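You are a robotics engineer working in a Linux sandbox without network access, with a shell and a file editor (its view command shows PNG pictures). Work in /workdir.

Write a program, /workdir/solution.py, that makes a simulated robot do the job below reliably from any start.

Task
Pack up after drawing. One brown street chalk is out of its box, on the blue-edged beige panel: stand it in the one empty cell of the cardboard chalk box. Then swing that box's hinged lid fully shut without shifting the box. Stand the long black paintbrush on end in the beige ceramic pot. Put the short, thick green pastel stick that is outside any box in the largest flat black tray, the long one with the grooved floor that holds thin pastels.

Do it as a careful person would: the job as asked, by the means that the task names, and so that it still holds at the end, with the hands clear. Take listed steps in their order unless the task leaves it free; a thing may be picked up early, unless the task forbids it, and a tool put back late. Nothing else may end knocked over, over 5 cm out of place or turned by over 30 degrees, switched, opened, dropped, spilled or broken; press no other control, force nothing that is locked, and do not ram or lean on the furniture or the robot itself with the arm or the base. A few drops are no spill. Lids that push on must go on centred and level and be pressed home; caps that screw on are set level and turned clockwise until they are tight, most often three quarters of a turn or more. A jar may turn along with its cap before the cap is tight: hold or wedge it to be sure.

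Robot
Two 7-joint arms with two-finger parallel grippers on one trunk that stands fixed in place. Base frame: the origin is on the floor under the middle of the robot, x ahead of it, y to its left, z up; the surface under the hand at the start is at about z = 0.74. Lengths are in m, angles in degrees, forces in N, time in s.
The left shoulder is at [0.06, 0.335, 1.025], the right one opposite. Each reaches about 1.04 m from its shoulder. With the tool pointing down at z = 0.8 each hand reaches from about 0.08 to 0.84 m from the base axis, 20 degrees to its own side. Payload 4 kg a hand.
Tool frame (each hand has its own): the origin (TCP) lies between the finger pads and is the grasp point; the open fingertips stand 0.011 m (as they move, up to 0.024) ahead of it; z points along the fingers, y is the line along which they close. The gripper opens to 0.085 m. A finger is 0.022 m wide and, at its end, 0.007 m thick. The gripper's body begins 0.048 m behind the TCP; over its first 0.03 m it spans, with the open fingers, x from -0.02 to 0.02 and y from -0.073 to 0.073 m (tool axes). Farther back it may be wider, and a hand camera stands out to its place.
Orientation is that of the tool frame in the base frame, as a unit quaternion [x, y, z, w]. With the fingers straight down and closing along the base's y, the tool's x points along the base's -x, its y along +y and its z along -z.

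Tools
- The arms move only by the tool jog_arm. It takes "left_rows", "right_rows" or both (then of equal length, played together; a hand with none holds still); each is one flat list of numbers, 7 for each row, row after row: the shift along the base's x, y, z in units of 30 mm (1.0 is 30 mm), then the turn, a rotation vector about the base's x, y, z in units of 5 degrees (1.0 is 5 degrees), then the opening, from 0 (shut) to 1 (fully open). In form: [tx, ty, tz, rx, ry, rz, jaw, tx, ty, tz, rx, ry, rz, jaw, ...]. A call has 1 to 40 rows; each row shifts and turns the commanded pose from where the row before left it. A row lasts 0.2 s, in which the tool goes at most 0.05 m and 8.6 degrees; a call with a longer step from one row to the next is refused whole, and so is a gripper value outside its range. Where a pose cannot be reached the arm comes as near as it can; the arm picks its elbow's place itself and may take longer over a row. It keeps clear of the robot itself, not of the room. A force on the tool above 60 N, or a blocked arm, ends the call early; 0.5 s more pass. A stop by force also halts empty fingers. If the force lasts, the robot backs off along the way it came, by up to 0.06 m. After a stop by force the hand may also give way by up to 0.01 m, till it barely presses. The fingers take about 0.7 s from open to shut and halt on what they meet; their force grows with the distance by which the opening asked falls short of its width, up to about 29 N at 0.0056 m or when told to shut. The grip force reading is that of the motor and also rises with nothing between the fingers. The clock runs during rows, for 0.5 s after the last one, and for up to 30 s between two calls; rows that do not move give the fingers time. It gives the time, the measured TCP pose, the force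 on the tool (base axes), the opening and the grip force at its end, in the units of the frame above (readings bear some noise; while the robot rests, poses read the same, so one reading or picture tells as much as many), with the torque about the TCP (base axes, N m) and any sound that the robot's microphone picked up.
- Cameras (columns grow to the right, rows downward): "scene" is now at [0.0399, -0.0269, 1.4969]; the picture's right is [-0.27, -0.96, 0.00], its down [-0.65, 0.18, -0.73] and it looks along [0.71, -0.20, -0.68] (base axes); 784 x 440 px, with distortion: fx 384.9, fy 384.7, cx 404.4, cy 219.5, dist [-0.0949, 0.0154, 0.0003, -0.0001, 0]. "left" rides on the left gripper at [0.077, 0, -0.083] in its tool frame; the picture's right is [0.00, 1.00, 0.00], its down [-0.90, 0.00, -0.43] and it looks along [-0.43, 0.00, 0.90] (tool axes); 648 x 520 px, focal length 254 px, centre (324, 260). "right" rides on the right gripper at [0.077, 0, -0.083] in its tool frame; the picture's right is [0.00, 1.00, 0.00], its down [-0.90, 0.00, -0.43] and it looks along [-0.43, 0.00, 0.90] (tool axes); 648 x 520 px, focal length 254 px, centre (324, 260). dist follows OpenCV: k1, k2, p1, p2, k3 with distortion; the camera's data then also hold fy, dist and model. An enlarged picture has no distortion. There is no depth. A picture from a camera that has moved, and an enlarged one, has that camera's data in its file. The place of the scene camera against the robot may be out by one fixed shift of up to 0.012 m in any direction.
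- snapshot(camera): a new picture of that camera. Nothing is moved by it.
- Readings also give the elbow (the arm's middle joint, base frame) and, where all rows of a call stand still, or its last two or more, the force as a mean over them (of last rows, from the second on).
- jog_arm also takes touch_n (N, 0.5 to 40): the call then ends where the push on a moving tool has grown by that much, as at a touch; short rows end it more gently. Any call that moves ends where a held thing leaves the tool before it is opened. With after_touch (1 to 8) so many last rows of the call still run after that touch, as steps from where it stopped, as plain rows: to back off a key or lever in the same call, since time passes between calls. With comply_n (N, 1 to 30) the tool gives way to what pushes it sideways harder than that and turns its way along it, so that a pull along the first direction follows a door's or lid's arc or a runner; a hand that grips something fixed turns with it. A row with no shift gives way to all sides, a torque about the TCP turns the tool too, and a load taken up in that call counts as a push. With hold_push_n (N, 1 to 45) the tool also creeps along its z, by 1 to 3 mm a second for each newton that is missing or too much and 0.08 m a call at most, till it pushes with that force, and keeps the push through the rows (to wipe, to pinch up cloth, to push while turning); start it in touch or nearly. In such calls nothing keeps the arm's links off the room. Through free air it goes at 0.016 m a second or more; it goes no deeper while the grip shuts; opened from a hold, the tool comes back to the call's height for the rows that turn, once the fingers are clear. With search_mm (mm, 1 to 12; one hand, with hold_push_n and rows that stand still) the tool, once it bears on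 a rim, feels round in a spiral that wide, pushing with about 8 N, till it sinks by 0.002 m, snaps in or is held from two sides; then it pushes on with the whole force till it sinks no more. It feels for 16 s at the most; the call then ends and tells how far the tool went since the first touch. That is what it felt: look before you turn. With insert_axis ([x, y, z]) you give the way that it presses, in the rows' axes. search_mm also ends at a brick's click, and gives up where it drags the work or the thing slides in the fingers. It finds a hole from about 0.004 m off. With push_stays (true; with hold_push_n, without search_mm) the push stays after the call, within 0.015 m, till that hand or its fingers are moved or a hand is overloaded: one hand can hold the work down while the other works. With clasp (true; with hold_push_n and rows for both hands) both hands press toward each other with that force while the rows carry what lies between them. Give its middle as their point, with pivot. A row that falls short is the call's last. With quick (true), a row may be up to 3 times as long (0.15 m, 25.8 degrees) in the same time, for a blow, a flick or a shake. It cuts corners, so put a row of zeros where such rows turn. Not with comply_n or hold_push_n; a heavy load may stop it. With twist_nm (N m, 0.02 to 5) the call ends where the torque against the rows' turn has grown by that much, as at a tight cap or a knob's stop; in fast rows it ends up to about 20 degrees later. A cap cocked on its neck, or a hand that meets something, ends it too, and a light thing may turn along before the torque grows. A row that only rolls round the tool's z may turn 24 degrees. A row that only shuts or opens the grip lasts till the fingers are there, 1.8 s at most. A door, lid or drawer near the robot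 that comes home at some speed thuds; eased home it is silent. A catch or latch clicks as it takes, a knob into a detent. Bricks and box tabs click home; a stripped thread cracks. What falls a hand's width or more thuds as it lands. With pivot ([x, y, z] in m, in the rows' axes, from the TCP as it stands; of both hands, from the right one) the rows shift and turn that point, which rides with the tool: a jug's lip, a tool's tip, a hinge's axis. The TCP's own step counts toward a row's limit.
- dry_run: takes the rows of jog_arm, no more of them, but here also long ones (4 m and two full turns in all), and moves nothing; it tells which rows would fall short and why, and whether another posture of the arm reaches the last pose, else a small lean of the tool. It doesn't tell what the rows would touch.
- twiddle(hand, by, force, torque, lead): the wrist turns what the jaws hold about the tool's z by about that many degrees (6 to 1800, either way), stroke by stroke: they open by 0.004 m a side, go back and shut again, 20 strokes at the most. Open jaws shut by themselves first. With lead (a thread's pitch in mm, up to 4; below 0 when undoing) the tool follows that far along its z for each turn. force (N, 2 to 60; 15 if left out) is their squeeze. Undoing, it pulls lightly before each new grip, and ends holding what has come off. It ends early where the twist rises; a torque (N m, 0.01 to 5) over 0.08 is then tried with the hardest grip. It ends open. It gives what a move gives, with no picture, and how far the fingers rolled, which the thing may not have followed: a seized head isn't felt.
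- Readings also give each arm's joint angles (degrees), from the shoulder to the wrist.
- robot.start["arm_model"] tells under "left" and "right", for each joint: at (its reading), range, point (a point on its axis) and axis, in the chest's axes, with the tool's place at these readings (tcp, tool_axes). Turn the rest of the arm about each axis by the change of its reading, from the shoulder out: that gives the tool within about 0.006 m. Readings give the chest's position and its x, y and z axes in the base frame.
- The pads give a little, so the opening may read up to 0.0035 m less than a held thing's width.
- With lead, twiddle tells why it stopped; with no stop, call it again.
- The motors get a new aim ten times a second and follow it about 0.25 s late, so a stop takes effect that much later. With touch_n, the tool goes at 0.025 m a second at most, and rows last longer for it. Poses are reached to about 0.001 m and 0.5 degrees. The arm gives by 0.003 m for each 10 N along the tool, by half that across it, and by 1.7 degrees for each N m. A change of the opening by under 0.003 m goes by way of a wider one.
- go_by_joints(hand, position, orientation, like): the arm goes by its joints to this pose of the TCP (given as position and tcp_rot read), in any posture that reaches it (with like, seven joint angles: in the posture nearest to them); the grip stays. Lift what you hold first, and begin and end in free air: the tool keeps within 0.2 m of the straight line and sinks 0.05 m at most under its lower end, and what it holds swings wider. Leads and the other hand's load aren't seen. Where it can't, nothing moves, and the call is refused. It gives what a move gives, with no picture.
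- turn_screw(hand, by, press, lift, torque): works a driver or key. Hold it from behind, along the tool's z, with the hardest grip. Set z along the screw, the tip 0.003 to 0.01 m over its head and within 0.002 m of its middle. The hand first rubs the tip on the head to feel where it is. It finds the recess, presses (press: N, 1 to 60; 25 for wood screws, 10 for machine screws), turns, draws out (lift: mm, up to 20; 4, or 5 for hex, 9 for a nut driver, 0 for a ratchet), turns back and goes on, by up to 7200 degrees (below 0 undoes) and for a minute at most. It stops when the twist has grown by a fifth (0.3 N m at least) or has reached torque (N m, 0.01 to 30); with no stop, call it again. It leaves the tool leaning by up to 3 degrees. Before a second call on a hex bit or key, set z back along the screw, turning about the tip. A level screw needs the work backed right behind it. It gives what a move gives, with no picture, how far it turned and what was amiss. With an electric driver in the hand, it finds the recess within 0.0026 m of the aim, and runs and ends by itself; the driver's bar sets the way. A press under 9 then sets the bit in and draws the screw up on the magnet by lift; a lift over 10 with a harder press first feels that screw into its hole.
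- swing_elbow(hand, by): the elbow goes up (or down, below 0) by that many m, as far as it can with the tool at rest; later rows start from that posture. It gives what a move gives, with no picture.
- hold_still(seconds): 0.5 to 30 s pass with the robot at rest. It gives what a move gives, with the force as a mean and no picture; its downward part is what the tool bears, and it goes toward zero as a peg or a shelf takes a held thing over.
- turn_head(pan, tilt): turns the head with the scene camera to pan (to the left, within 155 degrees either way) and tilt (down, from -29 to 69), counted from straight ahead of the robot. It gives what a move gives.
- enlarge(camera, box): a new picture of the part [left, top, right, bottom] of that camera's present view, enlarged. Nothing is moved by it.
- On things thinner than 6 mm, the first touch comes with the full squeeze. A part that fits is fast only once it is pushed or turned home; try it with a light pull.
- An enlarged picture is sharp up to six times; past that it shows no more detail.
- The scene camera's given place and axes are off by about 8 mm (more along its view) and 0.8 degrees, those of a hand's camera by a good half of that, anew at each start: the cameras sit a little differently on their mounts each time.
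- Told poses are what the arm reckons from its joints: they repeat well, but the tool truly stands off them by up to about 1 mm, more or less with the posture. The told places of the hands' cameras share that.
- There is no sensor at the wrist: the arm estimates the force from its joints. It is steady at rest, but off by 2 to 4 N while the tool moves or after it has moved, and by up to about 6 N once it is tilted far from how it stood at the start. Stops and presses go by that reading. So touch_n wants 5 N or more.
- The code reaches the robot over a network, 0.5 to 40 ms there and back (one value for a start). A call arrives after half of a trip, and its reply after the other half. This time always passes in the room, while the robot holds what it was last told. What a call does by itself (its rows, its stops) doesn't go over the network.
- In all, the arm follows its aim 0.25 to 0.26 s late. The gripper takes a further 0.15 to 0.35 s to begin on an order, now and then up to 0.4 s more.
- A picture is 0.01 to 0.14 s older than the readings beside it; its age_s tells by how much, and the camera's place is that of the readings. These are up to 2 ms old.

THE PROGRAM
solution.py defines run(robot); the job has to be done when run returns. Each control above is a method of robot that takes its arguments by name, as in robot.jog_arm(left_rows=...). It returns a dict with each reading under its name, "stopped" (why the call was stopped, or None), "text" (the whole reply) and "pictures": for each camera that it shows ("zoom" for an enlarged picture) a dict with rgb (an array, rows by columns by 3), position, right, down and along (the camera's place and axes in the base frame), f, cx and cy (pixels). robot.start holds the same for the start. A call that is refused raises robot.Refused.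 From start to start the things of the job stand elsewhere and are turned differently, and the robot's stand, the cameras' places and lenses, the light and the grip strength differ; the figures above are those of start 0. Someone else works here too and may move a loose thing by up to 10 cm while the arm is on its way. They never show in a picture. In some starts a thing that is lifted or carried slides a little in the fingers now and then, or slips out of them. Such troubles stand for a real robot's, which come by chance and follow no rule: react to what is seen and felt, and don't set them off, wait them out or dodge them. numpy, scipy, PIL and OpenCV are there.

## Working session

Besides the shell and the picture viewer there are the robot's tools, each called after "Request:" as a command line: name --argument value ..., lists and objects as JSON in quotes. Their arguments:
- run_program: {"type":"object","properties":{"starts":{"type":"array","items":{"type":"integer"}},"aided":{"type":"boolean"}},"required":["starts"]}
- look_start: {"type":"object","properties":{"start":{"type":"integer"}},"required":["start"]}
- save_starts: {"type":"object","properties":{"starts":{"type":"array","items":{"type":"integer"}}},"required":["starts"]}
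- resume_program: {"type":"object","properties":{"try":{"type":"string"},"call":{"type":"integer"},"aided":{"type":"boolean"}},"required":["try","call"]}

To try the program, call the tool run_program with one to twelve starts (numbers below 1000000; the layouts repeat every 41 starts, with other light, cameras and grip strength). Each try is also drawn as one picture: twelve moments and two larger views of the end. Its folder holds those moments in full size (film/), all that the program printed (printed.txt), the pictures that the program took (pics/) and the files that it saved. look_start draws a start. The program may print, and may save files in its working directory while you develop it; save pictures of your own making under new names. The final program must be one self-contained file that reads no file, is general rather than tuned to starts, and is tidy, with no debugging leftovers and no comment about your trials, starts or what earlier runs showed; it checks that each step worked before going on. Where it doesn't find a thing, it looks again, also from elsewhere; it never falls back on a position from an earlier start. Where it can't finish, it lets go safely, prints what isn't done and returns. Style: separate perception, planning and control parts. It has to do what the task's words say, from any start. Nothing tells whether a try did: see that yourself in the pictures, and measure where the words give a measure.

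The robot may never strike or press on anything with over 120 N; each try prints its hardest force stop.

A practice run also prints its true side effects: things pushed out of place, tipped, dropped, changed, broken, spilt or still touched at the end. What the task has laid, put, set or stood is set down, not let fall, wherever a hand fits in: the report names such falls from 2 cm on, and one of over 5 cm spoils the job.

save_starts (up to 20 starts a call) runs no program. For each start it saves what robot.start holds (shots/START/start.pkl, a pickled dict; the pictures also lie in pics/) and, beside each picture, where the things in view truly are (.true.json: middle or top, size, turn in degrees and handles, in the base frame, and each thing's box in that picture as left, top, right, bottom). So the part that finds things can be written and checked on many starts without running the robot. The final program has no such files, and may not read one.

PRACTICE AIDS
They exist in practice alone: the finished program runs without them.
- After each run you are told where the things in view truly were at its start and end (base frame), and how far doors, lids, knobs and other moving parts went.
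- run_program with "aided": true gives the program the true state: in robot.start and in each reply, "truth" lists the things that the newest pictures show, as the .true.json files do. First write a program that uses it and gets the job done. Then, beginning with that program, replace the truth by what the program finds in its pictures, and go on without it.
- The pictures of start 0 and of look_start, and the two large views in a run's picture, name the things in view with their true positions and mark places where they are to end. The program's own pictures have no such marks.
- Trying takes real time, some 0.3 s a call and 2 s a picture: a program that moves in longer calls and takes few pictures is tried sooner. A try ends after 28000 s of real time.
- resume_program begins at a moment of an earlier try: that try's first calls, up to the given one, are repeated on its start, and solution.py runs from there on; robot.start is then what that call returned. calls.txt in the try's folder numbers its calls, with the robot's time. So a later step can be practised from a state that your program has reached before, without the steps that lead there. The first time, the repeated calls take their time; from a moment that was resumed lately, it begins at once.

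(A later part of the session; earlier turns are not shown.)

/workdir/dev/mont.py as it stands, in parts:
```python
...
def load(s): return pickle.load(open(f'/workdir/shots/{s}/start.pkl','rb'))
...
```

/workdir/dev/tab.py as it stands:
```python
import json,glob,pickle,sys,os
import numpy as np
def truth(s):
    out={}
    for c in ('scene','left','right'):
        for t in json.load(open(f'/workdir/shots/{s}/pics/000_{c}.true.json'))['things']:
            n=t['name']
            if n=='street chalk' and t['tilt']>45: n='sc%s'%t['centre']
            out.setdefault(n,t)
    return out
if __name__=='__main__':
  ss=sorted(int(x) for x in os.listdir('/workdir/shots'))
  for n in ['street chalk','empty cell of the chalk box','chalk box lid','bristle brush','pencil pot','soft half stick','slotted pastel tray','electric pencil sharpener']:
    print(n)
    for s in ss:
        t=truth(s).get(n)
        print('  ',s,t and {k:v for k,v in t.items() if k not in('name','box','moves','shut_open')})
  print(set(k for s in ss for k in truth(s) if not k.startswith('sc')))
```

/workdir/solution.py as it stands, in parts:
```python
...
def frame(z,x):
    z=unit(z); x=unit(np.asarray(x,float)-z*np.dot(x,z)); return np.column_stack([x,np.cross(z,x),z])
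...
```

```bash
mkdir -p /workdir/dev/src; cd /workdir/dev/src; cat > 00_head.py <<'E'
"""Pack up after drawing: chalk into its box, lid shut, brush into the pot, green pastel into the tray.

The parts of this file, in order: measures, geometry, perception (pictures to places), planning
(places to arm paths), control (paths to robot calls) and the task's steps.
Lengths are in metres and angles in degrees; places are in the robot's base frame.
"""
import itertools
from dataclasses import dataclass, replace

import cv2
import numpy as np
from scipy import ndimage
from scipy.optimize import least_squares
from scipy.spatial.transform import Rotation

# ======================================================================================
# Measures of the things and of the hand
# ======================================================================================

DESK_Z = 0.74
PANEL_Z = 0.749
WORK_AREA = (0.25, 1.25, -0.75, 0.60)       # x from, x to, y from, y to

CHALK_LENGTH, CHALK_RADIUS = 0.0707, 0.0125
STICK_LENGTH, STICK_RADIUS = 0.038, 0.007
BRUSH_LENGTH, BRUSH_RADIUS = 0.22, 0.006

BOX_WIDTH, BOX_DEPTH, BOX_WALL = 0.15, 0.116, 0.002
BOX_COLUMNS, BOX_ROWS = 5, 4
CELL_PITCH = (0.0293, 0.0283)
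BOX_FLOOR_Z, DIVIDER_Z, CHALK_TOP_Z, BOX_RIM_Z = 0.743, 0.800, 0.8132, 0.815
HINGE_Z, LID_LENGTH = 0.816, 0.119

POT_RADIUS, POT_BORE = 0.0365, 0.032
POT_FLOOR_Z, POT_RIM_Z = 0.747, 0.835

TRAY_WIDTH, TRAY_LENGTH, TRAY_BAYS = 0.24, 0.454, 4
TRAY_FLOOR_Z, TRAY_RIM_Z = 0.752, 0.757

FULL_OPENING = 0.085
PAD_HALF_WIDTH, PAD_THICKNESS, PAD_LENGTH = 0.011, 0.007, 0.0375

UP = np.array([0.0, 0.0, 1.0])

E
cat > 10_geometry.py <<'E'

# ======================================================================================
# Geometry
# ======================================================================================

def unit(vector):
    return np.asarray(vector, float) / np.linalg.norm(vector)


def level(heading):
    """The level unit vector that has this heading."""
    return np.array([np.cos(np.radians(heading)), np.sin(np.radians(heading)), 0.0])


def heading_of(vector):
    return np.degrees(np.arctan2(vector[1], vector[0]))


def wrapped(angle, period=360.0):
    return (angle + period / 2) % period - period / 2


def angle_between(a, b):
    return np.degrees(np.arctan2(np.linalg.norm(np.cross(a, b)), np.dot(a, b)))


def turn(vector):
    """The matrix of a rotation vector given in degrees."""
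    return cv2.Rodrigues(np.radians(np.asarray(vector, float)))[0]


def turn_vector(matrix):
    return Rotation.from_matrix(matrix).as_rotvec(degrees=True)


def swing(a, b):
    """The rotation vector of the smallest turn from direction a to direction b."""
    axis = np.cross(a, b)
    return axis / max(np.linalg.norm(axis), 1e-12) * angle_between(a, b)


def aim(heading, dip, camera_up):
    """Tool axes for fingers that point along a heading, dipped below level, and close level."""
    ahead, sin, cos = level(heading), np.sin(np.radians(dip)), np.cos(np.radians(dip))
    z = ahead * cos - UP * sin
    x = (ahead * sin + UP * cos) * (1 if camera_up else -1)
    return np.column_stack([x, np.cross(z, x), z])


def fingertip_lead(opening):
    """How far the fingertips stand ahead of the TCP."""
    return 0.024 - 0.013 * (opening / FULL_OPENING) ** 2.6


@dataclass
class Pose:
    p: np.ndarray
    R: np.ndarray

    def moved(self, shift):
        return Pose(self.p + shift, self.R)

    def raised(self, height):
        return self.moved(UP * height)

    def apply(self, points):
        return np.asarray(points) @ self.R.T + self.p

    def inverse(self):
        return Pose(-self.R.T @ self.p, self.R.T)

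    def __matmul__(self, other):
        return Pose(self.apply(other.p), self.R @ other.R)

    def gap_to(self, other):
        """Distance and angle to another pose."""
        return np.linalg.norm(other.p - self.p), np.linalg.norm(turn_vector(other.R @ self.R.T))


@dataclass
class Rod:
    """A chalk, a pastel stick or a brush; a brush's axis points to its bristles."""
    centre: np.ndarray
    axis: np.ndarray
    length: float
    radius: float

    def at(self, distance):
        return self.centre + np.multiply.outer(distance, self.axis)

    def carried(self, pose):
        return replace(self, centre=pose.apply(self.centre), axis=pose.R @ self.axis)

    def towards(self, direction):
        """The same rod, its axis turned end for end if it points against the direction."""
        return replace(self, axis=self.axis if self.axis @ direction >= 0 else -self.axis)

    @property
    def tilt(self):
        return abs(90 - angle_between(self.axis, UP))

    @property
    def foot_z(self):
        sin = abs(self.axis[2])
        return self.centre[2] - sin * self.length / 2 - np.sqrt(max(1 - sin * sin, 0)) * self.radius

    def surface(self, rings=2, spokes=48):
        side = unit(np.cross(self.axis, UP if abs(self.axis[2]) < 0.9 else level(0)))
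        angles = np.linspace(0, 2 * np.pi, spokes, endpoint=False)[:, None]
        ring = self.radius * (np.cos(angles) * side + np.sin(angles) * np.cross(self.axis, side))
        middles = self.at(np.linspace(-0.5, 0.5, rings) * self.length)
        return (middles[:, None] + ring).reshape(-1, 3)


@dataclass
class Box:
    """The chalk box. Its own x runs along the hinge, its y to the hinge's side, its z is height."""
    pose: Pose
    lid_angle: float = 100.0
    empty_cell: tuple = None

    @staticmethod
    def cell_xy(column, row):
        return np.array([(column - (BOX_COLUMNS - 1) / 2) * CELL_PITCH[0],
                         (row - (BOX_ROWS - 1) / 2) * CELL_PITCH[1]])

    @staticmethod
    def cells():
        return list(itertools.product(range(BOX_COLUMNS), range(BOX_ROWS)))

    @property
    def back(self):
        return self.pose.R[:, 1]

    @property
    def middle(self):
        return self.pose.apply([0, 0, CHALK_TOP_Z])

    def cell_point(self, z):
        return self.pose.apply([*self.cell_xy(*self.empty_cell), z])

    def lid_point(self, along, radius, angle, off=0.0):
        """A point `radius` from the hinge and `off` outside the lid's face, with the lid at `angle`."""
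        sin, cos = np.sin(np.radians(angle)), np.cos(np.radians(angle))
        local = np.broadcast_arrays(along, BOX_DEPTH / 2 - radius * cos + off * sin,
                                    HINGE_Z + radius * sin + off * cos)
        return self.pose.apply(np.stack(local, -1))

    def covers(self, point, margin=0.0):
        x, y, _ = self.pose.inverse().apply(point)
        return abs(x) < BOX_WIDTH / 2 + margin and abs(y) < BOX_DEPTH / 2 + margin


@dataclass
class Plan:
    """A level grid of square cells; rows run along y and columns along x."""
    x0: float
    y0: float
    shape: tuple
    cell: float

    @staticmethod
    def over(x0, x1, y0, y1, cell):
        return Plan(x0, y0, (round((y1 - y0) / cell) + 1, round((x1 - x0) / cell) + 1), cell)

    @staticmethod
    def around(point, reach, cell):
        return Plan.over(point[0] - reach, point[0] + reach, point[1] - reach, point[1] + reach, cell)

    def point(self, column, row, z):
        return np.stack(np.broadcast_arrays(self.x0 + column * self.cell, self.y0 + row * self.cell, z), -1)

    def points(self, z):
        rows, columns = np.indices(self.shape)
        return self.point(columns, rows, z)

    def index(self, points):
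        points = np.asarray(points)
        rows = np.rint((points[..., 1] - self.y0) / self.cell).astype(int)
        columns = np.rint((points[..., 0] - self.x0) / self.cell).astype(int)
        return np.clip(rows, 0, self.shape[0] - 1), np.clip(columns, 0, self.shape[1] - 1)

    def disc(self, radius):
        size = 2 * round(radius / self.cell) + 1
        return cv2.getStructuringElement(cv2.MORPH_ELLIPSE, (size, size))

E
sed -i 's/class Plan:/class Grid:/; s/return Plan(/return Grid(/; s/return Plan\.over/return Grid.over/' 10_geometry.py
cat > 30_planning.py <<'E'

# ======================================================================================
# Planning: the arm
# ======================================================================================

MAX_REACH = 0.729       # shoulder to wrist, with the elbow still a little bent
EASY_REACH = 0.70
ENTRY_Z = 1.03          # the hand changes posture only at this height, above all things
TIP_GAP = 0.0018        # fingertips stay this far above what a thing lies on


class Chain:
    """Kinematics of one arm. Like the real arm, it follows a path with the least joint motion."""

    def __init__(self, model, chest):
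        self.zero = np.array(model["at"], float)
        self.limits = np.array(model["range"], float)
        self.axes = np.array([unit(chest.R @ axis) for axis in model["axis"]])
        self.anchors = chest.apply(model["point"])
        self.tool = chest @ Pose(np.array(model["tcp"]), Rotation.from_matrix(np.array(model["tool_axes"]).T).as_matrix())
        self.shoulder = self.anchors[1]
        self.hand_length = np.linalg.norm(self.tool.p - self.anchors[5])

    def frames(self, joints):
        """The tool's pose, and a point on each joint with its axis."""
        R, t, points, axes = np.eye(3), np.zeros(3), [], []
        for axis, anchor, angle in zip(self.axes, self.anchors, joints - self.zero):
            points.append(R @ anchor + t)
            axes.append(R @ axis)
            R = R @ turn(axis * angle)
            t = points[-1] - R @ anchor
        return Pose(t, R) @ self.tool, np.array(points), np.array(axes)

    def jacobian(self, tool, points, axes):
        return np.vstack([np.cross(axes, tool.p - points).T, axes.T * self.hand_length])

    def solve(self, joints, pose, rounds=6):
        """The nearest joint angles that give a pose, with the joints' points; None if it isn't reached."""
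        for _ in range(rounds):
            tool, points, axes = self.frames(joints)
            error = np.r_[pose.p - tool.p, self.hand_length * cv2.Rodrigues(pose.R @ tool.R.T)[0].ravel()]
            if np.linalg.norm(error) < 7e-4:
                return joints, points
            J = self.jacobian(tool, points, axes)
            change = np.degrees(J.T @ np.linalg.solve(J @ J.T + 2e-5 * np.eye(6), error))
            joints = joints + change * min(1.0, 25 / np.abs(change).max())
        return None

    def margin(self, joints):
        return min((joints - self.limits[:, 0]).min(), (self.limits[:, 1] - joints).min())

    def reach(self, pose):
        return np.linalg.norm(pose.p - self.hand_length * pose.R[:, 2] - self.shoulder)

    def drawn_in(self, pose, reach=EASY_REACH):
        """The pose, shifted level towards the shoulder until it is within reach."""
        inward = unit((self.shoulder - pose.p + self.hand_length * pose.R[:, 2]) * [1, 1, 0])
        for _ in range(100):
            if self.reach(pose) <= reach:
                break
            pose = pose.moved(0.004 * inward)
        return pose

    def strain(self, joints, points):
        """How awkward a posture is: a low elbow, a joint near its limit, a straight wrist."""
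        shoulder, elbow, wrist = points[1], points[3], points[5]
        line = unit(wrist - shoulder)
        swivel = angle_between(elbow - shoulder - line * ((elbow - shoulder) @ line), UP - line * line[2])
        rolls = np.abs(joints[[0, 2, 4, 6]]).max()
        return ((swivel / 60) ** 2 + (max(rolls - 135, 0) / 30) ** 2 + (max(abs(joints[5]) - 100, 0) / 15) ** 2
                + (max(15 - abs(joints[5]), 0) / 15) ** 2)

    def postures(self, pose):
        """Joint angles that give a pose, over the elbow's circle and both wrist sides, easiest first."""
        joints = self.zero
        for step in between(self.tool, pose):
            joints = (self.solve(joints, step) or (joints,))[0]
        start = self.solve(joints, pose, 30)
        if start is None:
            return []
        circle = [start]
        for sense in (1, -1):
            joints, along = start[0], None
            for _ in range(14):
                idle = np.linalg.svd(self.jacobian(*self.frames(joints)))[2][-1]
                along = idle * (sense if along is None else np.sign(idle @ along))
                step = self.solve(joints + 18 * along, pose)
                if step is None:
                    break
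                joints = step[0]
                circle.append(step)
        flipped = [self.solve(joints * [1, 1, 1, 1, 1, -1, 1] + [0, 0, 0, 0, 180, 0, 180], pose) for joints, _ in circle]
        found = [(wrapped(joints), points) for joints, points in circle + [step for step in flipped if step]]
        found = [(self.strain(joints, points), joints) for joints, points in found if self.margin(joints) > 6]
        return [joints for _, joints in sorted(found, key=lambda item: item[0])]


def between(start, end, step=0.03, step_angle=6.0, long_way=False):
    """Poses from start (left out) to end: a straight line, an even swing of the fingers, an even roll."""
    tip = swing(start.R[:, 2], end.R[:, 2])
    rest = (turn(tip) @ start.R).T @ end.R
    roll = np.degrees(np.arctan2(rest[1, 0], rest[0, 0]))
    if long_way:
        roll -= 360 * np.sign(roll)
    count = max(np.linalg.norm(end.p - start.p) / step, np.hypot(np.linalg.norm(tip), roll) / step_angle, 1)
    parts = np.linspace(0, 1, int(np.ceil(count)) + 1)[1:]
    return [Pose(start.p + (end.p - start.p) * s, turn(tip * s) @ start.R @ turn(UP * roll * s)) for s in parts]


# ======================================================================================
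# Planning: keeping clear
# ======================================================================================

def block(xs, ys, zs, spacing=0.014):
    """Points over the faces of a block."""
    ticks = [np.linspace(a, b, int(abs(b - a) / spacing) + 2) for a, b in (xs, ys, zs)]
    points = np.stack(np.meshgrid(*ticks, indexing="ij"), -1)
    outer = np.ones(points.shape[:3], bool)
    outer[1:-1, 1:-1, 1:-1] = False
    return points[outer]


def finger_points(opening):
    half, lead = opening / 2, fingertip_lead(opening)
    pad = (-PAD_HALF_WIDTH, PAD_HALF_WIDTH)
    finger = np.vstack([block(pad, (half, half + PAD_THICKNESS), (lead - 0.006, lead)),
                        block(pad, (half, half + 0.013), (lead - 0.04, lead - 0.006))])
    return np.vstack([finger, finger * [1, -1, 1]])


def hand_points(opening):
    """Points over the hand, in the tool frame."""
    half, lead = opening / 2, fingertip_lead(opening)
    joint, knuckle = np.array([0, half + 0.025, lead - 0.042]), np.array([0, 0.061 + 0.15 * opening, -0.065])
    edge = np.vstack([np.linspace(joint, knuckle, 5), np.linspace(knuckle, knuckle - [0, 0, 0.025], 3)])
    links = np.vstack([edge * [1, side, 1] + [x, 0, 0] for side in (1, -1) for x in (-0.018, 0, 0.018)])
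    wrist = Rod(np.array([0, 0, -0.18]), UP, 0.17, 0.038).surface(10, 14)
    return np.vstack([finger_points(opening), links, wrist,
                      block((-0.02, 0.02), (-0.04, 0.04), (-0.095, -0.048), 0.02),
                      block((-0.055, -0.035), (-0.02, 0.02), (-0.12, -0.083)),
                      block((0.064, 0.097), (-0.014, 0.014), (-0.113, -0.082)),
                      block((0.04, 0.076), (-0.047, 0.047), (-0.165, -0.142), 0.02)])


class Relief:
    """The height of the things that stand on the desk, widened by several margins."""

    def __init__(self, box, columns):
        self.grid = Grid.over(-0.2, 1.4, -0.9, 0.9, 0.004)
        ground = self.grid.points(0.0)
        height = np.full(self.grid.shape, DESK_Z, np.float32)
        for centre, radius, top in columns:
            inside = np.linalg.norm(ground[..., :2] - centre[:2], axis=-1) < radius
            height[inside] = np.maximum(height[inside], top)
        if box is not None:
            local = box.pose.inverse().apply(ground)
            height[(abs(local[..., 0]) < BOX_WIDTH / 2) & (abs(local[..., 1]) < BOX_DEPTH / 2)] = HINGE_Z
            along, radius = np.meshgrid(np.linspace(-0.5, 0.5, 80) * BOX_WIDTH, np.linspace(0, LID_LENGTH, 60))
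            lid = box.lid_point(along, radius, box.lid_angle)
            np.maximum.at(height, self.grid.index(lid), lid[..., 2])
        self.near, self.wide, self.far = (cv2.dilate(height, self.grid.disc(margin)) for margin in (0.007, 0.02, 0.06))

    def clearance(self, points, heights=None):
        heights = self.near if heights is None else heights
        return (points[:, 2] - heights[self.grid.index(points)]).min()

    def crowding(self, points):
        """0 where points keep well clear of all that stands on the desk, up to 1 where they come close."""
        heights = self.wide[self.grid.index(points)]
        tall = heights > DESK_Z + 0.001
        return float(np.clip((heights + 0.015 - points[:, 2])[tall].max(initial=0) / 0.015, 0, 1))

    def arm_clears(self, joints_at):
        links = np.vstack([np.linspace(joints_at[2], joints_at[3], 4), np.linspace(joints_at[3], joints_at[5], 9)])
        return self.clearance(links, self.far) > 0.065 and joints_at[3][2] > DESK_Z + 0.22


class Router:
    """Finds paths that one arm can follow without touching anything."""

    def __init__(self, chain, relief):
        self.chain, self.relief = chain, relief

    def fits(self, pose, body):
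        return self.chain.reach(pose) <= MAX_REACH and self.relief.clearance(pose.apply(body)) > -0.001

    def trace(self, joints, poses, body):
        """The joint angles at the end of a path and the worst strain on the way; None if it can't be done."""
        strain = 0.0
        for pose in poses:
            step = self.chain.solve(joints, pose) if self.fits(pose, body) else None
            if step is None or self.chain.margin(step[0]) < 3 or not self.relief.arm_clears(step[1]):
                return None
            joints = step[0]
            strain = max(strain, self.chain.strain(*step))
        return joints, strain

    def route(self, joints, start, waypoints, body):
        """A path through waypoints, rolling whichever way the wrist allows: (poses, joints, strain) or None."""
        if not waypoints:
            return [], joints, 0.0
        for long_way in (False, True)[:1 + (start.gap_to(waypoints[0])[1] > 60)]:
            poses = [self.chain.drawn_in(pose, max(EASY_REACH, self.chain.reach(start), self.chain.reach(waypoints[0])))
                     for pose in between(start, waypoints[0], long_way=long_way)]
            leg = self.trace(joints, poses, body)
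            rest = leg and self.route(leg[0], waypoints[0], waypoints[1:], body)
            if rest:
                return poses + rest[0], rest[1], max(leg[1], rest[2])
        return None

    def above(self, pose, height):
        return self.chain.drawn_in(pose.raised(height), max(EASY_REACH, min(self.chain.reach(pose), MAX_REACH) - height / 5))

    def entry(self, pose):
        return self.chain.drawn_in(pose.raised(max(ENTRY_Z - pose.p[2], 0)))

    def carry(self, joints, start, end, body, shun=(), headroom=0.02):
        """The lowest clear path from one pose to another, going round the (centre, radius) spots to shun."""
        lowered = body - headroom * start.R[2]
        ways = [[]] + [[centre + side * (radius + 0.04) * unit(np.cross(end.p - start.p, UP))]
                       for centre, radius in shun for side in (1, -1)]
        ways.sort(key=lambda way: (crosses([start.p, *way, end.p], shun), path_length([start.p, *way, end.p])))
        for way, z in itertools.product(ways, np.arange(max(start.p[2], end.p[2]), ENTRY_Z + 0.05, 0.035)):
            first, last = self.above(start, z - start.p[2]), self.above(end, z - end.p[2])
            middle = [self.chain.drawn_in(Pose(np.r_[point[:2], z], last.R)) for point in way]
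            found = self.route(joints, start, [first, *middle, last, end], body)
            if found and all(self.relief.crowding(pose.apply(body)) < 0.7 for pose in found[0]
                             if min(np.linalg.norm((pose.p - anchor.p)[:2]) for anchor in (start, end)) > 0.04):
                return found
        return None


def path_length(points):
    return np.linalg.norm(np.diff(np.array(points)[:, :2], axis=0), axis=1).sum()


def crosses(points, spots):
    line = np.vstack([np.linspace(a[:2], b[:2], 30) for a, b in zip(points, points[1:])])
    return any(np.linalg.norm(line - centre[:2], axis=1).min() < radius for centre, radius in spots)

E
sed -i '/lowered = body - headroom/d; s/, shun=(), headroom=0.02)/, shun=())/' 30_planning.py
cat > 35_grasps.py <<'E'

# ======================================================================================
# Planning: grasps and set-downs
# ======================================================================================

@dataclass
class Grasp:
    """A way to take a lying rod. The tool's heading is the rod's heading plus `skew`."""
    skew: float
    dip: float
    camera_up: bool
    station: float = 0.0    # where along the rod the middle of the pads bears
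    cost: float = 0.0

    @property
    def by_ends(self):
        return abs(wrapped(self.skew, 180)) > 55

    def width(self, rod):
        return rod.length if self.by_ends else 2 * rod.radius

    def opening(self, rod):
        slant = abs(np.sin(np.radians(self.skew))) * rod.length
        return min(FULL_OPENING, max(self.width(rod), slant) + 0.026)

    def pose(self, rod):
        """The tool pose with the fingertips just above the support and the pads centred on the station."""
        sin, cos = np.sin(np.radians(self.dip)), np.cos(np.radians(self.dip))
        lead = fingertip_lead(self.width(rod))
        corner_ahead, corner_below = lead * cos - PAD_HALF_WIDTH * sin, lead * sin + PAD_HALF_WIDTH * cos
        depth = rod.radius - TIP_GAP
        ahead = min(depth * sin / max(cos, 1e-6), 2 * PAD_HALF_WIDTH * sin)
        chord_middle = corner_ahead + (ahead - depth * cos / sin) / 2
        heading = heading_of(rod.axis) + self.skew
        tcp = rod.at(self.station) - chord_middle * level(heading) + (corner_below - depth) * UP
        return Pose(tcp, aim(heading, self.dip, self.camera_up))


CHALK_DIP = 35.0        # the hand leans this much from the chalk's line, at the desk and in the box
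CHALK_STATION = 0.0245  # the pads hold the chalk this far from its middle


def fetching_grasps(rod):
    """Ways to take a short rod to lay it down elsewhere; a skewed grasp drags it, so it costs more."""
    for skew, dip, camera_up in itertools.product((0, 90, 180, 270), (30, 40, 50, 60, 70, 80, 90), (True, False)):
        for extra in (0, -7, 7, -13, 13, -20, 20) if skew % 180 else (0, -15, 15, -30, 30):
            grasp = Grasp(skew + extra, dip, camera_up, cost=abs(extra) / 5 + (abs(dip - 70) / 40) ** 2)
            if grasp.by_ends:
                grasp.cost += 0.5
            yield grasp


def standing_grasps():
    """Ways to take the chalk by one end, so that the rest of it can go down into a cell."""
    return [Grasp(0, CHALK_DIP, True, -CHALK_STATION), Grasp(180, CHALK_DIP, True, CHALK_STATION)]


def brush_grasps():
    """Ways to take the brush on its thick part, the camera over the bristles."""
    return [Grasp(180, dip, False, station, abs(dip - 90) / 15 + abs(station - 0.025) / 0.02)
            for dip in (90, 80, 70, 100) for station in (0.025, 0.012, 0.038, 0.0)]


def load_points(held):
    return held.surface(int(held.length / 0.012) + 2, 6)


def lay_down_poses(grasp, rod, targets):
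    """Tool poses, each with a cost, that lay a grasped rod as one of the (rod, cost) targets."""
    pose = grasp.pose(rod)
    held = rod.carried(pose.inverse())
    heading = heading_of(rod.axis)
    if not grasp.by_ends:
        heading += wrapped(grasp.skew, 180)
        held = replace(held, axis=pose.R.T @ level(heading))
    for (target, cost), flip in itertools.product(targets, (0, 180)):
        for roll in (0, -20, 20, -40, 40, -55, 55) if grasp.by_ends else (0,):
            R = turn(UP * (heading_of(target.axis) + flip - heading)) @ turn(level(heading) * roll) @ pose.R
            down = Pose(target.centre - R @ held.centre, R)
            if down.apply(hand_points(grasp.width(rod)))[:, 2].min() > target.foot_z + 0.001:
                yield down, cost + abs(roll) / 100


@dataclass
class Transfer:
    """A planned pick and carry."""
    grasp: Grasp
    entry: Pose
    entry_joints: np.ndarray
    goal: Pose


def plan_transfer(router, rod, grasps, goals, clutter, shun=(), patience=14):
    """The cheapest grasp and arm posture from which the rod can be carried to a goal.

    goals(grasp) yields (tool pose, cost); clutter(points) tells how much lies under those points.
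    """
    relief, chain = router.relief, router.chain
    options = []
    for grasp in grasps:
        pose, body = grasp.pose(rod), hand_points(grasp.opening(rod))
        if router.fits(pose, body) and pose.apply(body)[:, 2].min() > rod.foot_z:
            fingers = pose.apply(finger_points(grasp.opening(rod)))
            low = fingers[fingers[:, 2] < rod.foot_z + 0.016]
            options.append((grasp.cost + 2 * relief.crowding(pose.apply(body)) + 6 * clutter(low)
                            + max(chain.reach(pose) - EASY_REACH, 0) / 0.03, grasp))
    best = None
    for cost, grasp in sorted(options, key=lambda item: item[0]):
        if patience == 0 or (best and best[0] < cost + 1):
            break
        pose = grasp.pose(rod)
        loaded = np.vstack([hand_points(grasp.width(rod)), load_points(rod.carried(pose.inverse()))])
        ends = sorted(((extra + relief.crowding(goal.apply(loaded)) + max(chain.reach(goal) - EASY_REACH, 0) / 0.02
                        + pose.gap_to(goal)[1] / 200, goal) for goal, extra in goals(grasp) if router.fits(goal, loaded)),
                      key=lambda item: item[0])
        if not ends:
            continue
        patience -= 1
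        entry = router.entry(pose)
        for joints in chain.postures(pose)[:8:2]:
            way_in = router.route(joints, pose, [router.above(pose, 0.04), router.above(pose, 0.12), entry],
                                  hand_points(grasp.opening(rod)))
            for extra, goal in ends[:3] if way_in else ():
                carry = router.carry(joints, pose, goal, loaded, shun)
                total = carry and cost + extra + max(way_in[2], carry[2]) / 2
                if carry and (best is None or total < best[0]):
                    best = total, Transfer(grasp, entry, way_in[1], goal)
                if carry:
                    break
    return best and best[1]


def chalk_over_cell(box, held, gap, slant=0.0):
    """The tool pose that holds the chalk upright over the empty cell, its foot `gap` above the box's rim."""
    R = aim(heading_of(box.back) + slant, 90 - CHALK_DIP, False)
    down = held.towards(UP)
    R = turn(swing(R @ down.axis, -UP)) @ R
    return Pose(box.cell_point(BOX_RIM_Z + gap) - R @ down.at(held.length / 2), R)


BRUSH_LEAN = 22.0


def brush_in_pot(pot, held, heading, gap=0.0):
    """The tool pose that holds the brush in the pot, leaning along a heading towards the rim."""
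    R = aim(heading, BRUSH_LEAN, True)
    shaft = UP * np.cos(np.radians(BRUSH_LEAN)) + level(heading) * np.sin(np.radians(BRUSH_LEAN))
    R = turn(swing(R @ held.axis, shaft)) @ R
    foot = np.r_[pot[:2], POT_FLOOR_Z + gap] - 0.017 * level(heading)
    return Pose(foot - R @ held.at(-held.length / 2), R)

E
cat > /workdir/dev/build.py <<'E'
import glob,sys
def build(extra=()):
    parts=[open(f).read() for f in sorted(glob.glob('/workdir/dev/src/*.py'))]+[open(f).read() for f in extra]
    return ''.join(parts)
if __name__=='__main__':
    open('/workdir/solution.py','w').write(build(sys.argv[1:]).rstrip('\n')+'\n')
else:
    exec(compile(build(),'sol','exec'),globals())
E
cat > /workdir/dev/plantest.py <<'E'
import sys,time; sys.path.insert(0,'/workdir/dev')
import build; globals().update({k:v for k,v in vars(build).items() if not k.startswith('__')})
from tab import truth; from mont import load
np.set_printoptions(suppress=True,precision=3,linewidth=200)
def world(s):
    T=truth(s); sh=np.array(T['chalk box lid']['pivot'])-[0.691,0.0865,0.816]; sh[2]=0
    box=Box(Pose(np.array([0.6505,0.1275,0])+sh,turn(UP*-135)),101,(1,0))
    pot=np.array(T['pencil pot']['centre']); bowl=np.array([0.83,-0.19,0])+sh
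    cols=[(pot,0.037,0.835),(bowl,0.07,0.805),(np.array([0.601,-0.297,0])+sh,0.07,0.862)]
    rod=lambda n,L,r:Rod(np.array(T[n]['centre']),level(T[n]['yaw']),L,r)
    return box,pot,bowl,cols,sh,rod('street chalk',CHALK_LENGTH,CHALK_RADIUS),rod('bristle brush',.22,.006),rod('soft half stick',.038,.007)
def show(n,t,t0): print('  ',n,t and (t.grasp.skew,t.grasp.dip,t.grasp.camera_up,t.grasp.station,t.entry_joints.round(),t.goal.p,t.goal.R[:,2]),round(time.time()-t0,1))
if __name__=='__main__':
  for s in map(int,sys.argv[1:]):
    d=load(s); chest=Pose(np.array(d['chest position']),np.array(d['chest axes']).T)
    L,R=(Chain(d['arm_model'][h],chest) for h in('left','right'))
    box,pot,bowl,cols,sh,chalk,brush,stick=world(s); chalk.centre[2]=0.7615
    rel=Relief(box,cols); print(s)
    tg=[(Rod(np.array([0.75,0.32,0.7525])+sh*[0,1,0],level(h),CHALK_LENGTH,CHALK_RADIUS),0) for h in(-30,)]
    t0=time.time(); t=plan_transfer(Router(L,rel),chalk,fetching_grasps(chalk),lambda g:lay_down_poses(g,chalk,tg),lambda p:0); show('fetch',t,t0)
    c=tg[0][0]
    t0=time.time(); t=plan_transfer(Router(L,rel),c,standing_grasps(),lambda g:[(chalk_over_cell(box,c.carried(g.pose(c).inverse()),0.012),0)],lambda p:0); show('stand',t,t0)
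    box.lid_angle=0; rel=Relief(box,cols)
    t0=time.time(); t=plan_transfer(Router(R,rel),brush,brush_grasps(),lambda g:[(brush_in_pot(pot,brush.carried(g.pose(brush).inverse()),h,0.11),abs(h)/40) for h in(0,-15,15)],lambda p:0,[(bowl,0.08)]); show('brush',t,t0)
    tg=[(Rod(np.array([0.82,-0.425,0.759])+sh,level(-45+h),.038,.007),abs(h)/20) for h in(0,20,-20,90)]
    t0=time.time(); t=plan_transfer(Router(R,rel),stick,fetching_grasps(stick),lambda g:lay_down_poses(g,stick,tg),lambda p:0,[(bowl,0.08)]); show('stick',t,t0)
E
cd /workdir; python3 dev/plantest.py 0 1 3 7 12 20
```

```text
0
   fetch (90, 30, True, 0.0, array([  -2.,   61.,   13.,   37.,  110.,  -56., -102.]), array([0.748, 0.316, 0.758]), array([-0.044, -0.075, -0.996])) 0.8
   stand (0, 35.0, True, -0.0245, array([-13.,  29.,   6.,  97., 101., -40., -74.]), array([0.633, 0.186, 0.896]), array([ 0.406, -0.406, -0.819])) 0.2
   brush (180, 90, False, 0.0, array([   7.,   51.,  -43.,   38., -148.,  -98.,   21.]), array([ 0.951, -0.206,  0.966]), array([ 0.927,  0.   , -0.375])) 0.2
   stick (0, 70, True, 0.0, array([ 16.,  42., -24.,  54.,   7., 105., 154.]), array([ 0.817, -0.423,  0.78 ]), array([ 0.242, -0.242, -0.94 ])) 2.5
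1
   fetch (90, 30, True, 0.0, array([-11.,  62., -17.,  38., -41.,  48.,  72.]), array([0.752, 0.324, 0.758]), array([ 0.044,  0.075, -0.996])) 0.8
   stand (0, 35.0, True, -0.0245, array([-18.,  29.,  -2.,  96., 104., -37., -75.]), array([0.633, 0.187, 0.896]), array([ 0.406, -0.406, -0.819])) 0.3
   brush (180, 90, False, 0.025, array([ 31.,  49.,  37.,  38., 152., -98.,  40.]), array([ 1.001, -0.129,  0.99 ]), array([ 0.927,  0.   , -0.375])) 0.2
   stick (263, 60, True, 0.0, array([ 67.,  51.,  29.,  40.,   5.,  80., -67.]), array([ 0.816, -0.427,  0.779]), array([ 0.394,  0.308, -0.866])) 2.3
3
   fetch None 0.2
   stand (0, 35.0, True, -0.0245, array([ -9.,  28.,   5.,  98.,  99., -37., -74.]), array([0.669, 0.151, 0.896]), array([ 0.406, -0.406, -0.819])) 0.2
   brush (180, 90, False, 0.025, array([  21.,   48.,   19.,   36.,  -14.,   97., -142.]), array([ 0.989, -0.132,  0.99 ]), array([ 0.927,  0.   , -0.375])) 0.2
   stick (180, 70, True, 0.0, array([ 49.,  22.,  16.,  86.,  15.,  69., -83.]), array([ 0.853, -0.458,  0.78 ]), array([ 0.242, -0.242, -0.94 ])) 2.4
7
   fetch (110, 50, True, 0.0, array([ -3.,  55., -21.,  37.,   4.,  52.,  21.]), array([0.749, 0.317, 0.761]), array([ 0.112,  0.633, -0.766])) 0.3
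   stand (0, 35.0, True, -0.0245, array([-19.,  30.,  -4.,  96., 105., -36., -75.]), array([0.633, 0.187, 0.896]), array([ 0.406, -0.406, -0.819])) 0.2
   brush (180, 90, False, 0.025, array([   8.,   51.,  -42.,   38., -148.,  -98.,   16.]), array([ 0.999, -0.246,  0.99 ]), array([ 0.927,  0.   , -0.375])) 0.2
   stick (0, 70, False, 0.0, array([34., 30., 12., 73., 14., 78., 86.]), array([ 0.817, -0.422,  0.78 ]), array([ 0.242, -0.242, -0.94 ])) 0.4
12
   fetch (90, 30, True, 0.0, array([ -1.,  62.,  19.,  36., -75.,  58.,  78.]), array([0.748, 0.316, 0.758]), array([-0.044, -0.075, -0.996])) 0.3
   stand (0, 35.0, True, -0.0245, array([-20.,  30.,  -5.,  96., 105., -36., -76.]), array([0.633, 0.186, 0.896]), array([ 0.406, -0.406, -0.819])) 0.2
   brush (180, 90, False, 0.025, array([  9.,  51., -40.,  38.,  30.,  98.,   5.]), array([ 0.98 , -0.262,  0.99 ]), array([ 0.927,  0.   , -0.375])) 0.2
   stick (0, 70, False, 0.0, array([ 34.,  41.,  20.,  54., -32.,  94., -69.]), array([ 0.817, -0.423,  0.78 ]), array([ 0.242, -0.242, -0.94 ])) 3.3
20
   fetch None 0.2
   stand (0, 35.0, True, -0.0245, array([-19.,  31.,   3.,  94., 104., -43., -75.]), array([0.669, 0.222, 0.896]), array([ 0.406, -0.406, -0.819])) 0.2
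   brush (180, 90, False, 0.025, array([ 33.,  49.,  38.,  40., 152., -98.,  39.]), array([ 0.962, -0.206,  0.99 ]), array([ 0.927,  0.   , -0.375])) 0.2
   stick (0, 60, True, 0.0, array([ -1.,  25., -48.,  94.,  41.,  45., -43.]), array([ 0.852, -0.386,  0.78 ]), array([ 0.354, -0.354, -0.866])) 2.0
```

```bash
cd /workdir; ls; ls dev dev/src runs; wc -l dev/src/*; cat dev/build.py; cat dev/src/00_head.py; cat dev/src/10_geometry.py
```

```text
dev
pics
runs
shots
solution.py
start0
dev:
base.py
build.py
m.py
mont.py
plantest.py
src
tab.py

dev/src:
00_head.py
10_geometry.py
30_planning.py
35_grasps.py

runs:
003_start0
004_start0
005_start0
006_start0
007_start0
008_start0
009_start0
   44 dev/src/00_head.py
  186 dev/src/10_geometry.py
  239 dev/src/30_planning.py
  151 dev/src/35_grasps.py
  620 total
import glob,sys
def build(extra=()):
    parts=[open(f).read() for f in sorted(glob.glob('/workdir/dev/src/*.py'))]+[open(f).read() for f in extra]
    return ''.join(parts)
if __name__=='__main__':
    open('/workdir/solution.py','w').write(build(sys.argv[1:]).rstrip('\n')+'\n')
else:
    exec(compile(build(),'sol','exec'),globals())
"""Pack up after drawing: chalk into its box, lid shut, brush into the pot, green pastel into the tray.

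The parts of this file, in order: measures, geometry, perception (pictures to places), planning
(places to arm paths), control (paths to robot calls) and the task's steps.
Lengths are in metres and angles in degrees; places are in the robot's base frame.
"""
import itertools
from dataclasses import dataclass, replace

import cv2
import numpy as np
from scipy import ndimage
from scipy.optimize import least_squares
from scipy.spatial.transform import Rotation

# ======================================================================================
# Measures of the things and of the hand
# ======================================================================================

DESK_Z = 0.74
PANEL_Z = 0.749
WORK_AREA = (0.25, 1.25, -0.75, 0.60)       # x from, x to, y from, y to

CHALK_LENGTH, CHALK_RADIUS = 0.0707, 0.0125
STICK_LENGTH, STICK_RADIUS = 0.038, 0.007
BRUSH_LENGTH, BRUSH_RADIUS = 0.22, 0.006

BOX_WIDTH, BOX_DEPTH, BOX_WALL = 0.15, 0.116, 0.002
BOX_COLUMNS, BOX_ROWS = 5, 4
CELL_PITCH = (0.0293, 0.0283)
BOX_FLOOR_Z, DIVIDER_Z, CHALK_TOP_Z, BOX_RIM_Z = 0.743, 0.800, 0.8132, 0.815
HINGE_Z, LID_LENGTH = 0.816, 0.119

POT_RADIUS, POT_BORE = 0.0365, 0.032
POT_FLOOR_Z, POT_RIM_Z = 0.747, 0.835

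TRAY_WIDTH, TRAY_LENGTH, TRAY_BAYS = 0.24, 0.454, 4
TRAY_FLOOR_Z, TRAY_RIM_Z = 0.752, 0.757

FULL_OPENING = 0.085
PAD_HALF_WIDTH, PAD_THICKNESS, PAD_LENGTH = 0.011, 0.007, 0.0375

UP = np.array([0.0, 0.0, 1.0])


# ======================================================================================
# Geometry
# ======================================================================================

def unit(vector):
    return np.asarray(vector, float) / np.linalg.norm(vector)


def level(heading):
    """The level unit vector that has this heading."""
    return np.array([np.cos(np.radians(heading)), np.sin(np.radians(heading)), 0.0])


def heading_of(vector):
    return np.degrees(np.arctan2(vector[1], vector[0]))


def wrapped(angle, period=360.0):
    return (angle + period / 2) % period - period / 2


def angle_between(a, b):
    return np.degrees(np.arctan2(np.linalg.norm(np.cross(a, b)), np.dot(a, b)))


def turn(vector):
    """The matrix of a rotation vector given in degrees."""
    return cv2.Rodrigues(np.radians(np.asarray(vector, float)))[0]


def turn_vector(matrix):
    return Rotation.from_matrix(matrix).as_rotvec(degrees=True)


def swing(a, b):
    """The rotation vector of the smallest turn from direction a to direction b."""
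    axis = np.cross(a, b)
    return axis / max(np.linalg.norm(axis), 1e-12) * angle_between(a, b)


def aim(heading, dip, camera_up):
    """Tool axes for fingers that point along a heading, dipped below level, and close level."""
    ahead, sin, cos = level(heading), np.sin(np.radians(dip)), np.cos(np.radians(dip))
    z = ahead * cos - UP * sin
    x = (ahead * sin + UP * cos) * (1 if camera_up else -1)
    return np.column_stack([x, np.cross(z, x), z])


def fingertip_lead(opening):
    """How far the fingertips stand ahead of the TCP."""
    return 0.024 - 0.013 * (opening / FULL_OPENING) ** 2.6


@dataclass
class Pose:
    p: np.ndarray
    R: np.ndarray

    def moved(self, shift):
        return Pose(self.p + shift, self.R)

    def raised(self, height):
        return self.moved(UP * height)

    def apply(self, points):
        return np.asarray(points) @ self.R.T + self.p

    def inverse(self):
        return Pose(-self.R.T @ self.p, self.R.T)

    def __matmul__(self, other):
        return Pose(self.apply(other.p), self.R @ other.R)

    def gap_to(self, other):
        """Distance and angle to another pose."""
        return np.linalg.norm(other.p - self.p), np.linalg.norm(turn_vector(other.R @ self.R.T))


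@dataclass
class Rod:
    """A chalk, a pastel stick or a brush; a brush's axis points to its bristles."""
    centre: np.ndarray
    axis: np.ndarray
    length: float
    radius: float

    def at(self, distance):
        return self.centre + np.multiply.outer(distance, self.axis)

    def carried(self, pose):
        return replace(self, centre=pose.apply(self.centre), axis=pose.R @ self.axis)

    def towards(self, direction):
        """The same rod, its axis turned end for end if it points against the direction."""
        return replace(self, axis=self.axis if self.axis @ direction >= 0 else -self.axis)

    @property
    def tilt(self):
        return abs(90 - angle_between(self.axis, UP))

    @property
    def foot_z(self):
        sin = abs(self.axis[2])
        return self.centre[2] - sin * self.length / 2 - np.sqrt(max(1 - sin * sin, 0)) * self.radius

    def surface(self, rings=2, spokes=48):
        side = unit(np.cross(self.axis, UP if abs(self.axis[2]) < 0.9 else level(0)))
        angles = np.linspace(0, 2 * np.pi, spokes, endpoint=False)[:, None]
        ring = self.radius * (np.cos(angles) * side + np.sin(angles) * np.cross(self.axis, side))
        middles = self.at(np.linspace(-0.5, 0.5, rings) * self.length)
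        return (middles[:, None] + ring).reshape(-1, 3)


@dataclass
class Box:
    """The chalk box. Its own x runs along the hinge, its y to the hinge's side, its z is height."""
    pose: Pose
    lid_angle: float = 100.0
    empty_cell: tuple = None

    @staticmethod
    def cell_xy(column, row):
        return np.array([(column - (BOX_COLUMNS - 1) / 2) * CELL_PITCH[0],
                         (row - (BOX_ROWS - 1) / 2) * CELL_PITCH[1]])

    @staticmethod
    def cells():
        return list(itertools.product(range(BOX_COLUMNS), range(BOX_ROWS)))

    @property
    def back(self):
        return self.pose.R[:, 1]

    @property
    def middle(self):
        return self.pose.apply([0, 0, CHALK_TOP_Z])

    def cell_point(self, z):
        return self.pose.apply([*self.cell_xy(*self.empty_cell), z])

    def lid_point(self, along, radius, angle, off=0.0):
        """A point `radius` from the hinge and `off` outside the lid's face, with the lid at `angle`."""
        sin, cos = np.sin(np.radians(angle)), np.cos(np.radians(angle))
        local = np.broadcast_arrays(along, BOX_DEPTH / 2 - radius * cos + off * sin,
                                    HINGE_Z + radius * sin + off * cos)
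        return self.pose.apply(np.stack(local, -1))

    def covers(self, point, margin=0.0):
        x, y, _ = self.pose.inverse().apply(point)
        return abs(x) < BOX_WIDTH / 2 + margin and abs(y) < BOX_DEPTH / 2 + margin


@dataclass
class Grid:
    """A level grid of square cells; rows run along y and columns along x."""
    x0: float
    y0: float
    shape: tuple
    cell: float

    @staticmethod
    def over(x0, x1, y0, y1, cell):
        return Grid(x0, y0, (round((y1 - y0) / cell) + 1, round((x1 - x0) / cell) + 1), cell)

    @staticmethod
    def around(point, reach, cell):
        return Grid.over(point[0] - reach, point[0] + reach, point[1] - reach, point[1] + reach, cell)

    def point(self, column, row, z):
        return np.stack(np.broadcast_arrays(self.x0 + column * self.cell, self.y0 + row * self.cell, z), -1)

    def points(self, z):
        rows, columns = np.indices(self.shape)
        return self.point(columns, rows, z)

    def index(self, points):
        points = np.asarray(points)
        rows = np.rint((points[..., 1] - self.y0) / self.cell).astype(int)
        columns = np.rint((points[..., 0] - self.x0) / self.cell).astype(int)
        return np.clip(rows, 0, self.shape[0] - 1), np.clip(columns, 0, self.shape[1] - 1)

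    def disc(self, radius):
        size = 2 * round(radius / self.cell) + 1
        return cv2.getStructuringElement(cv2.MORPH_ELLIPSE, (size, size))
```

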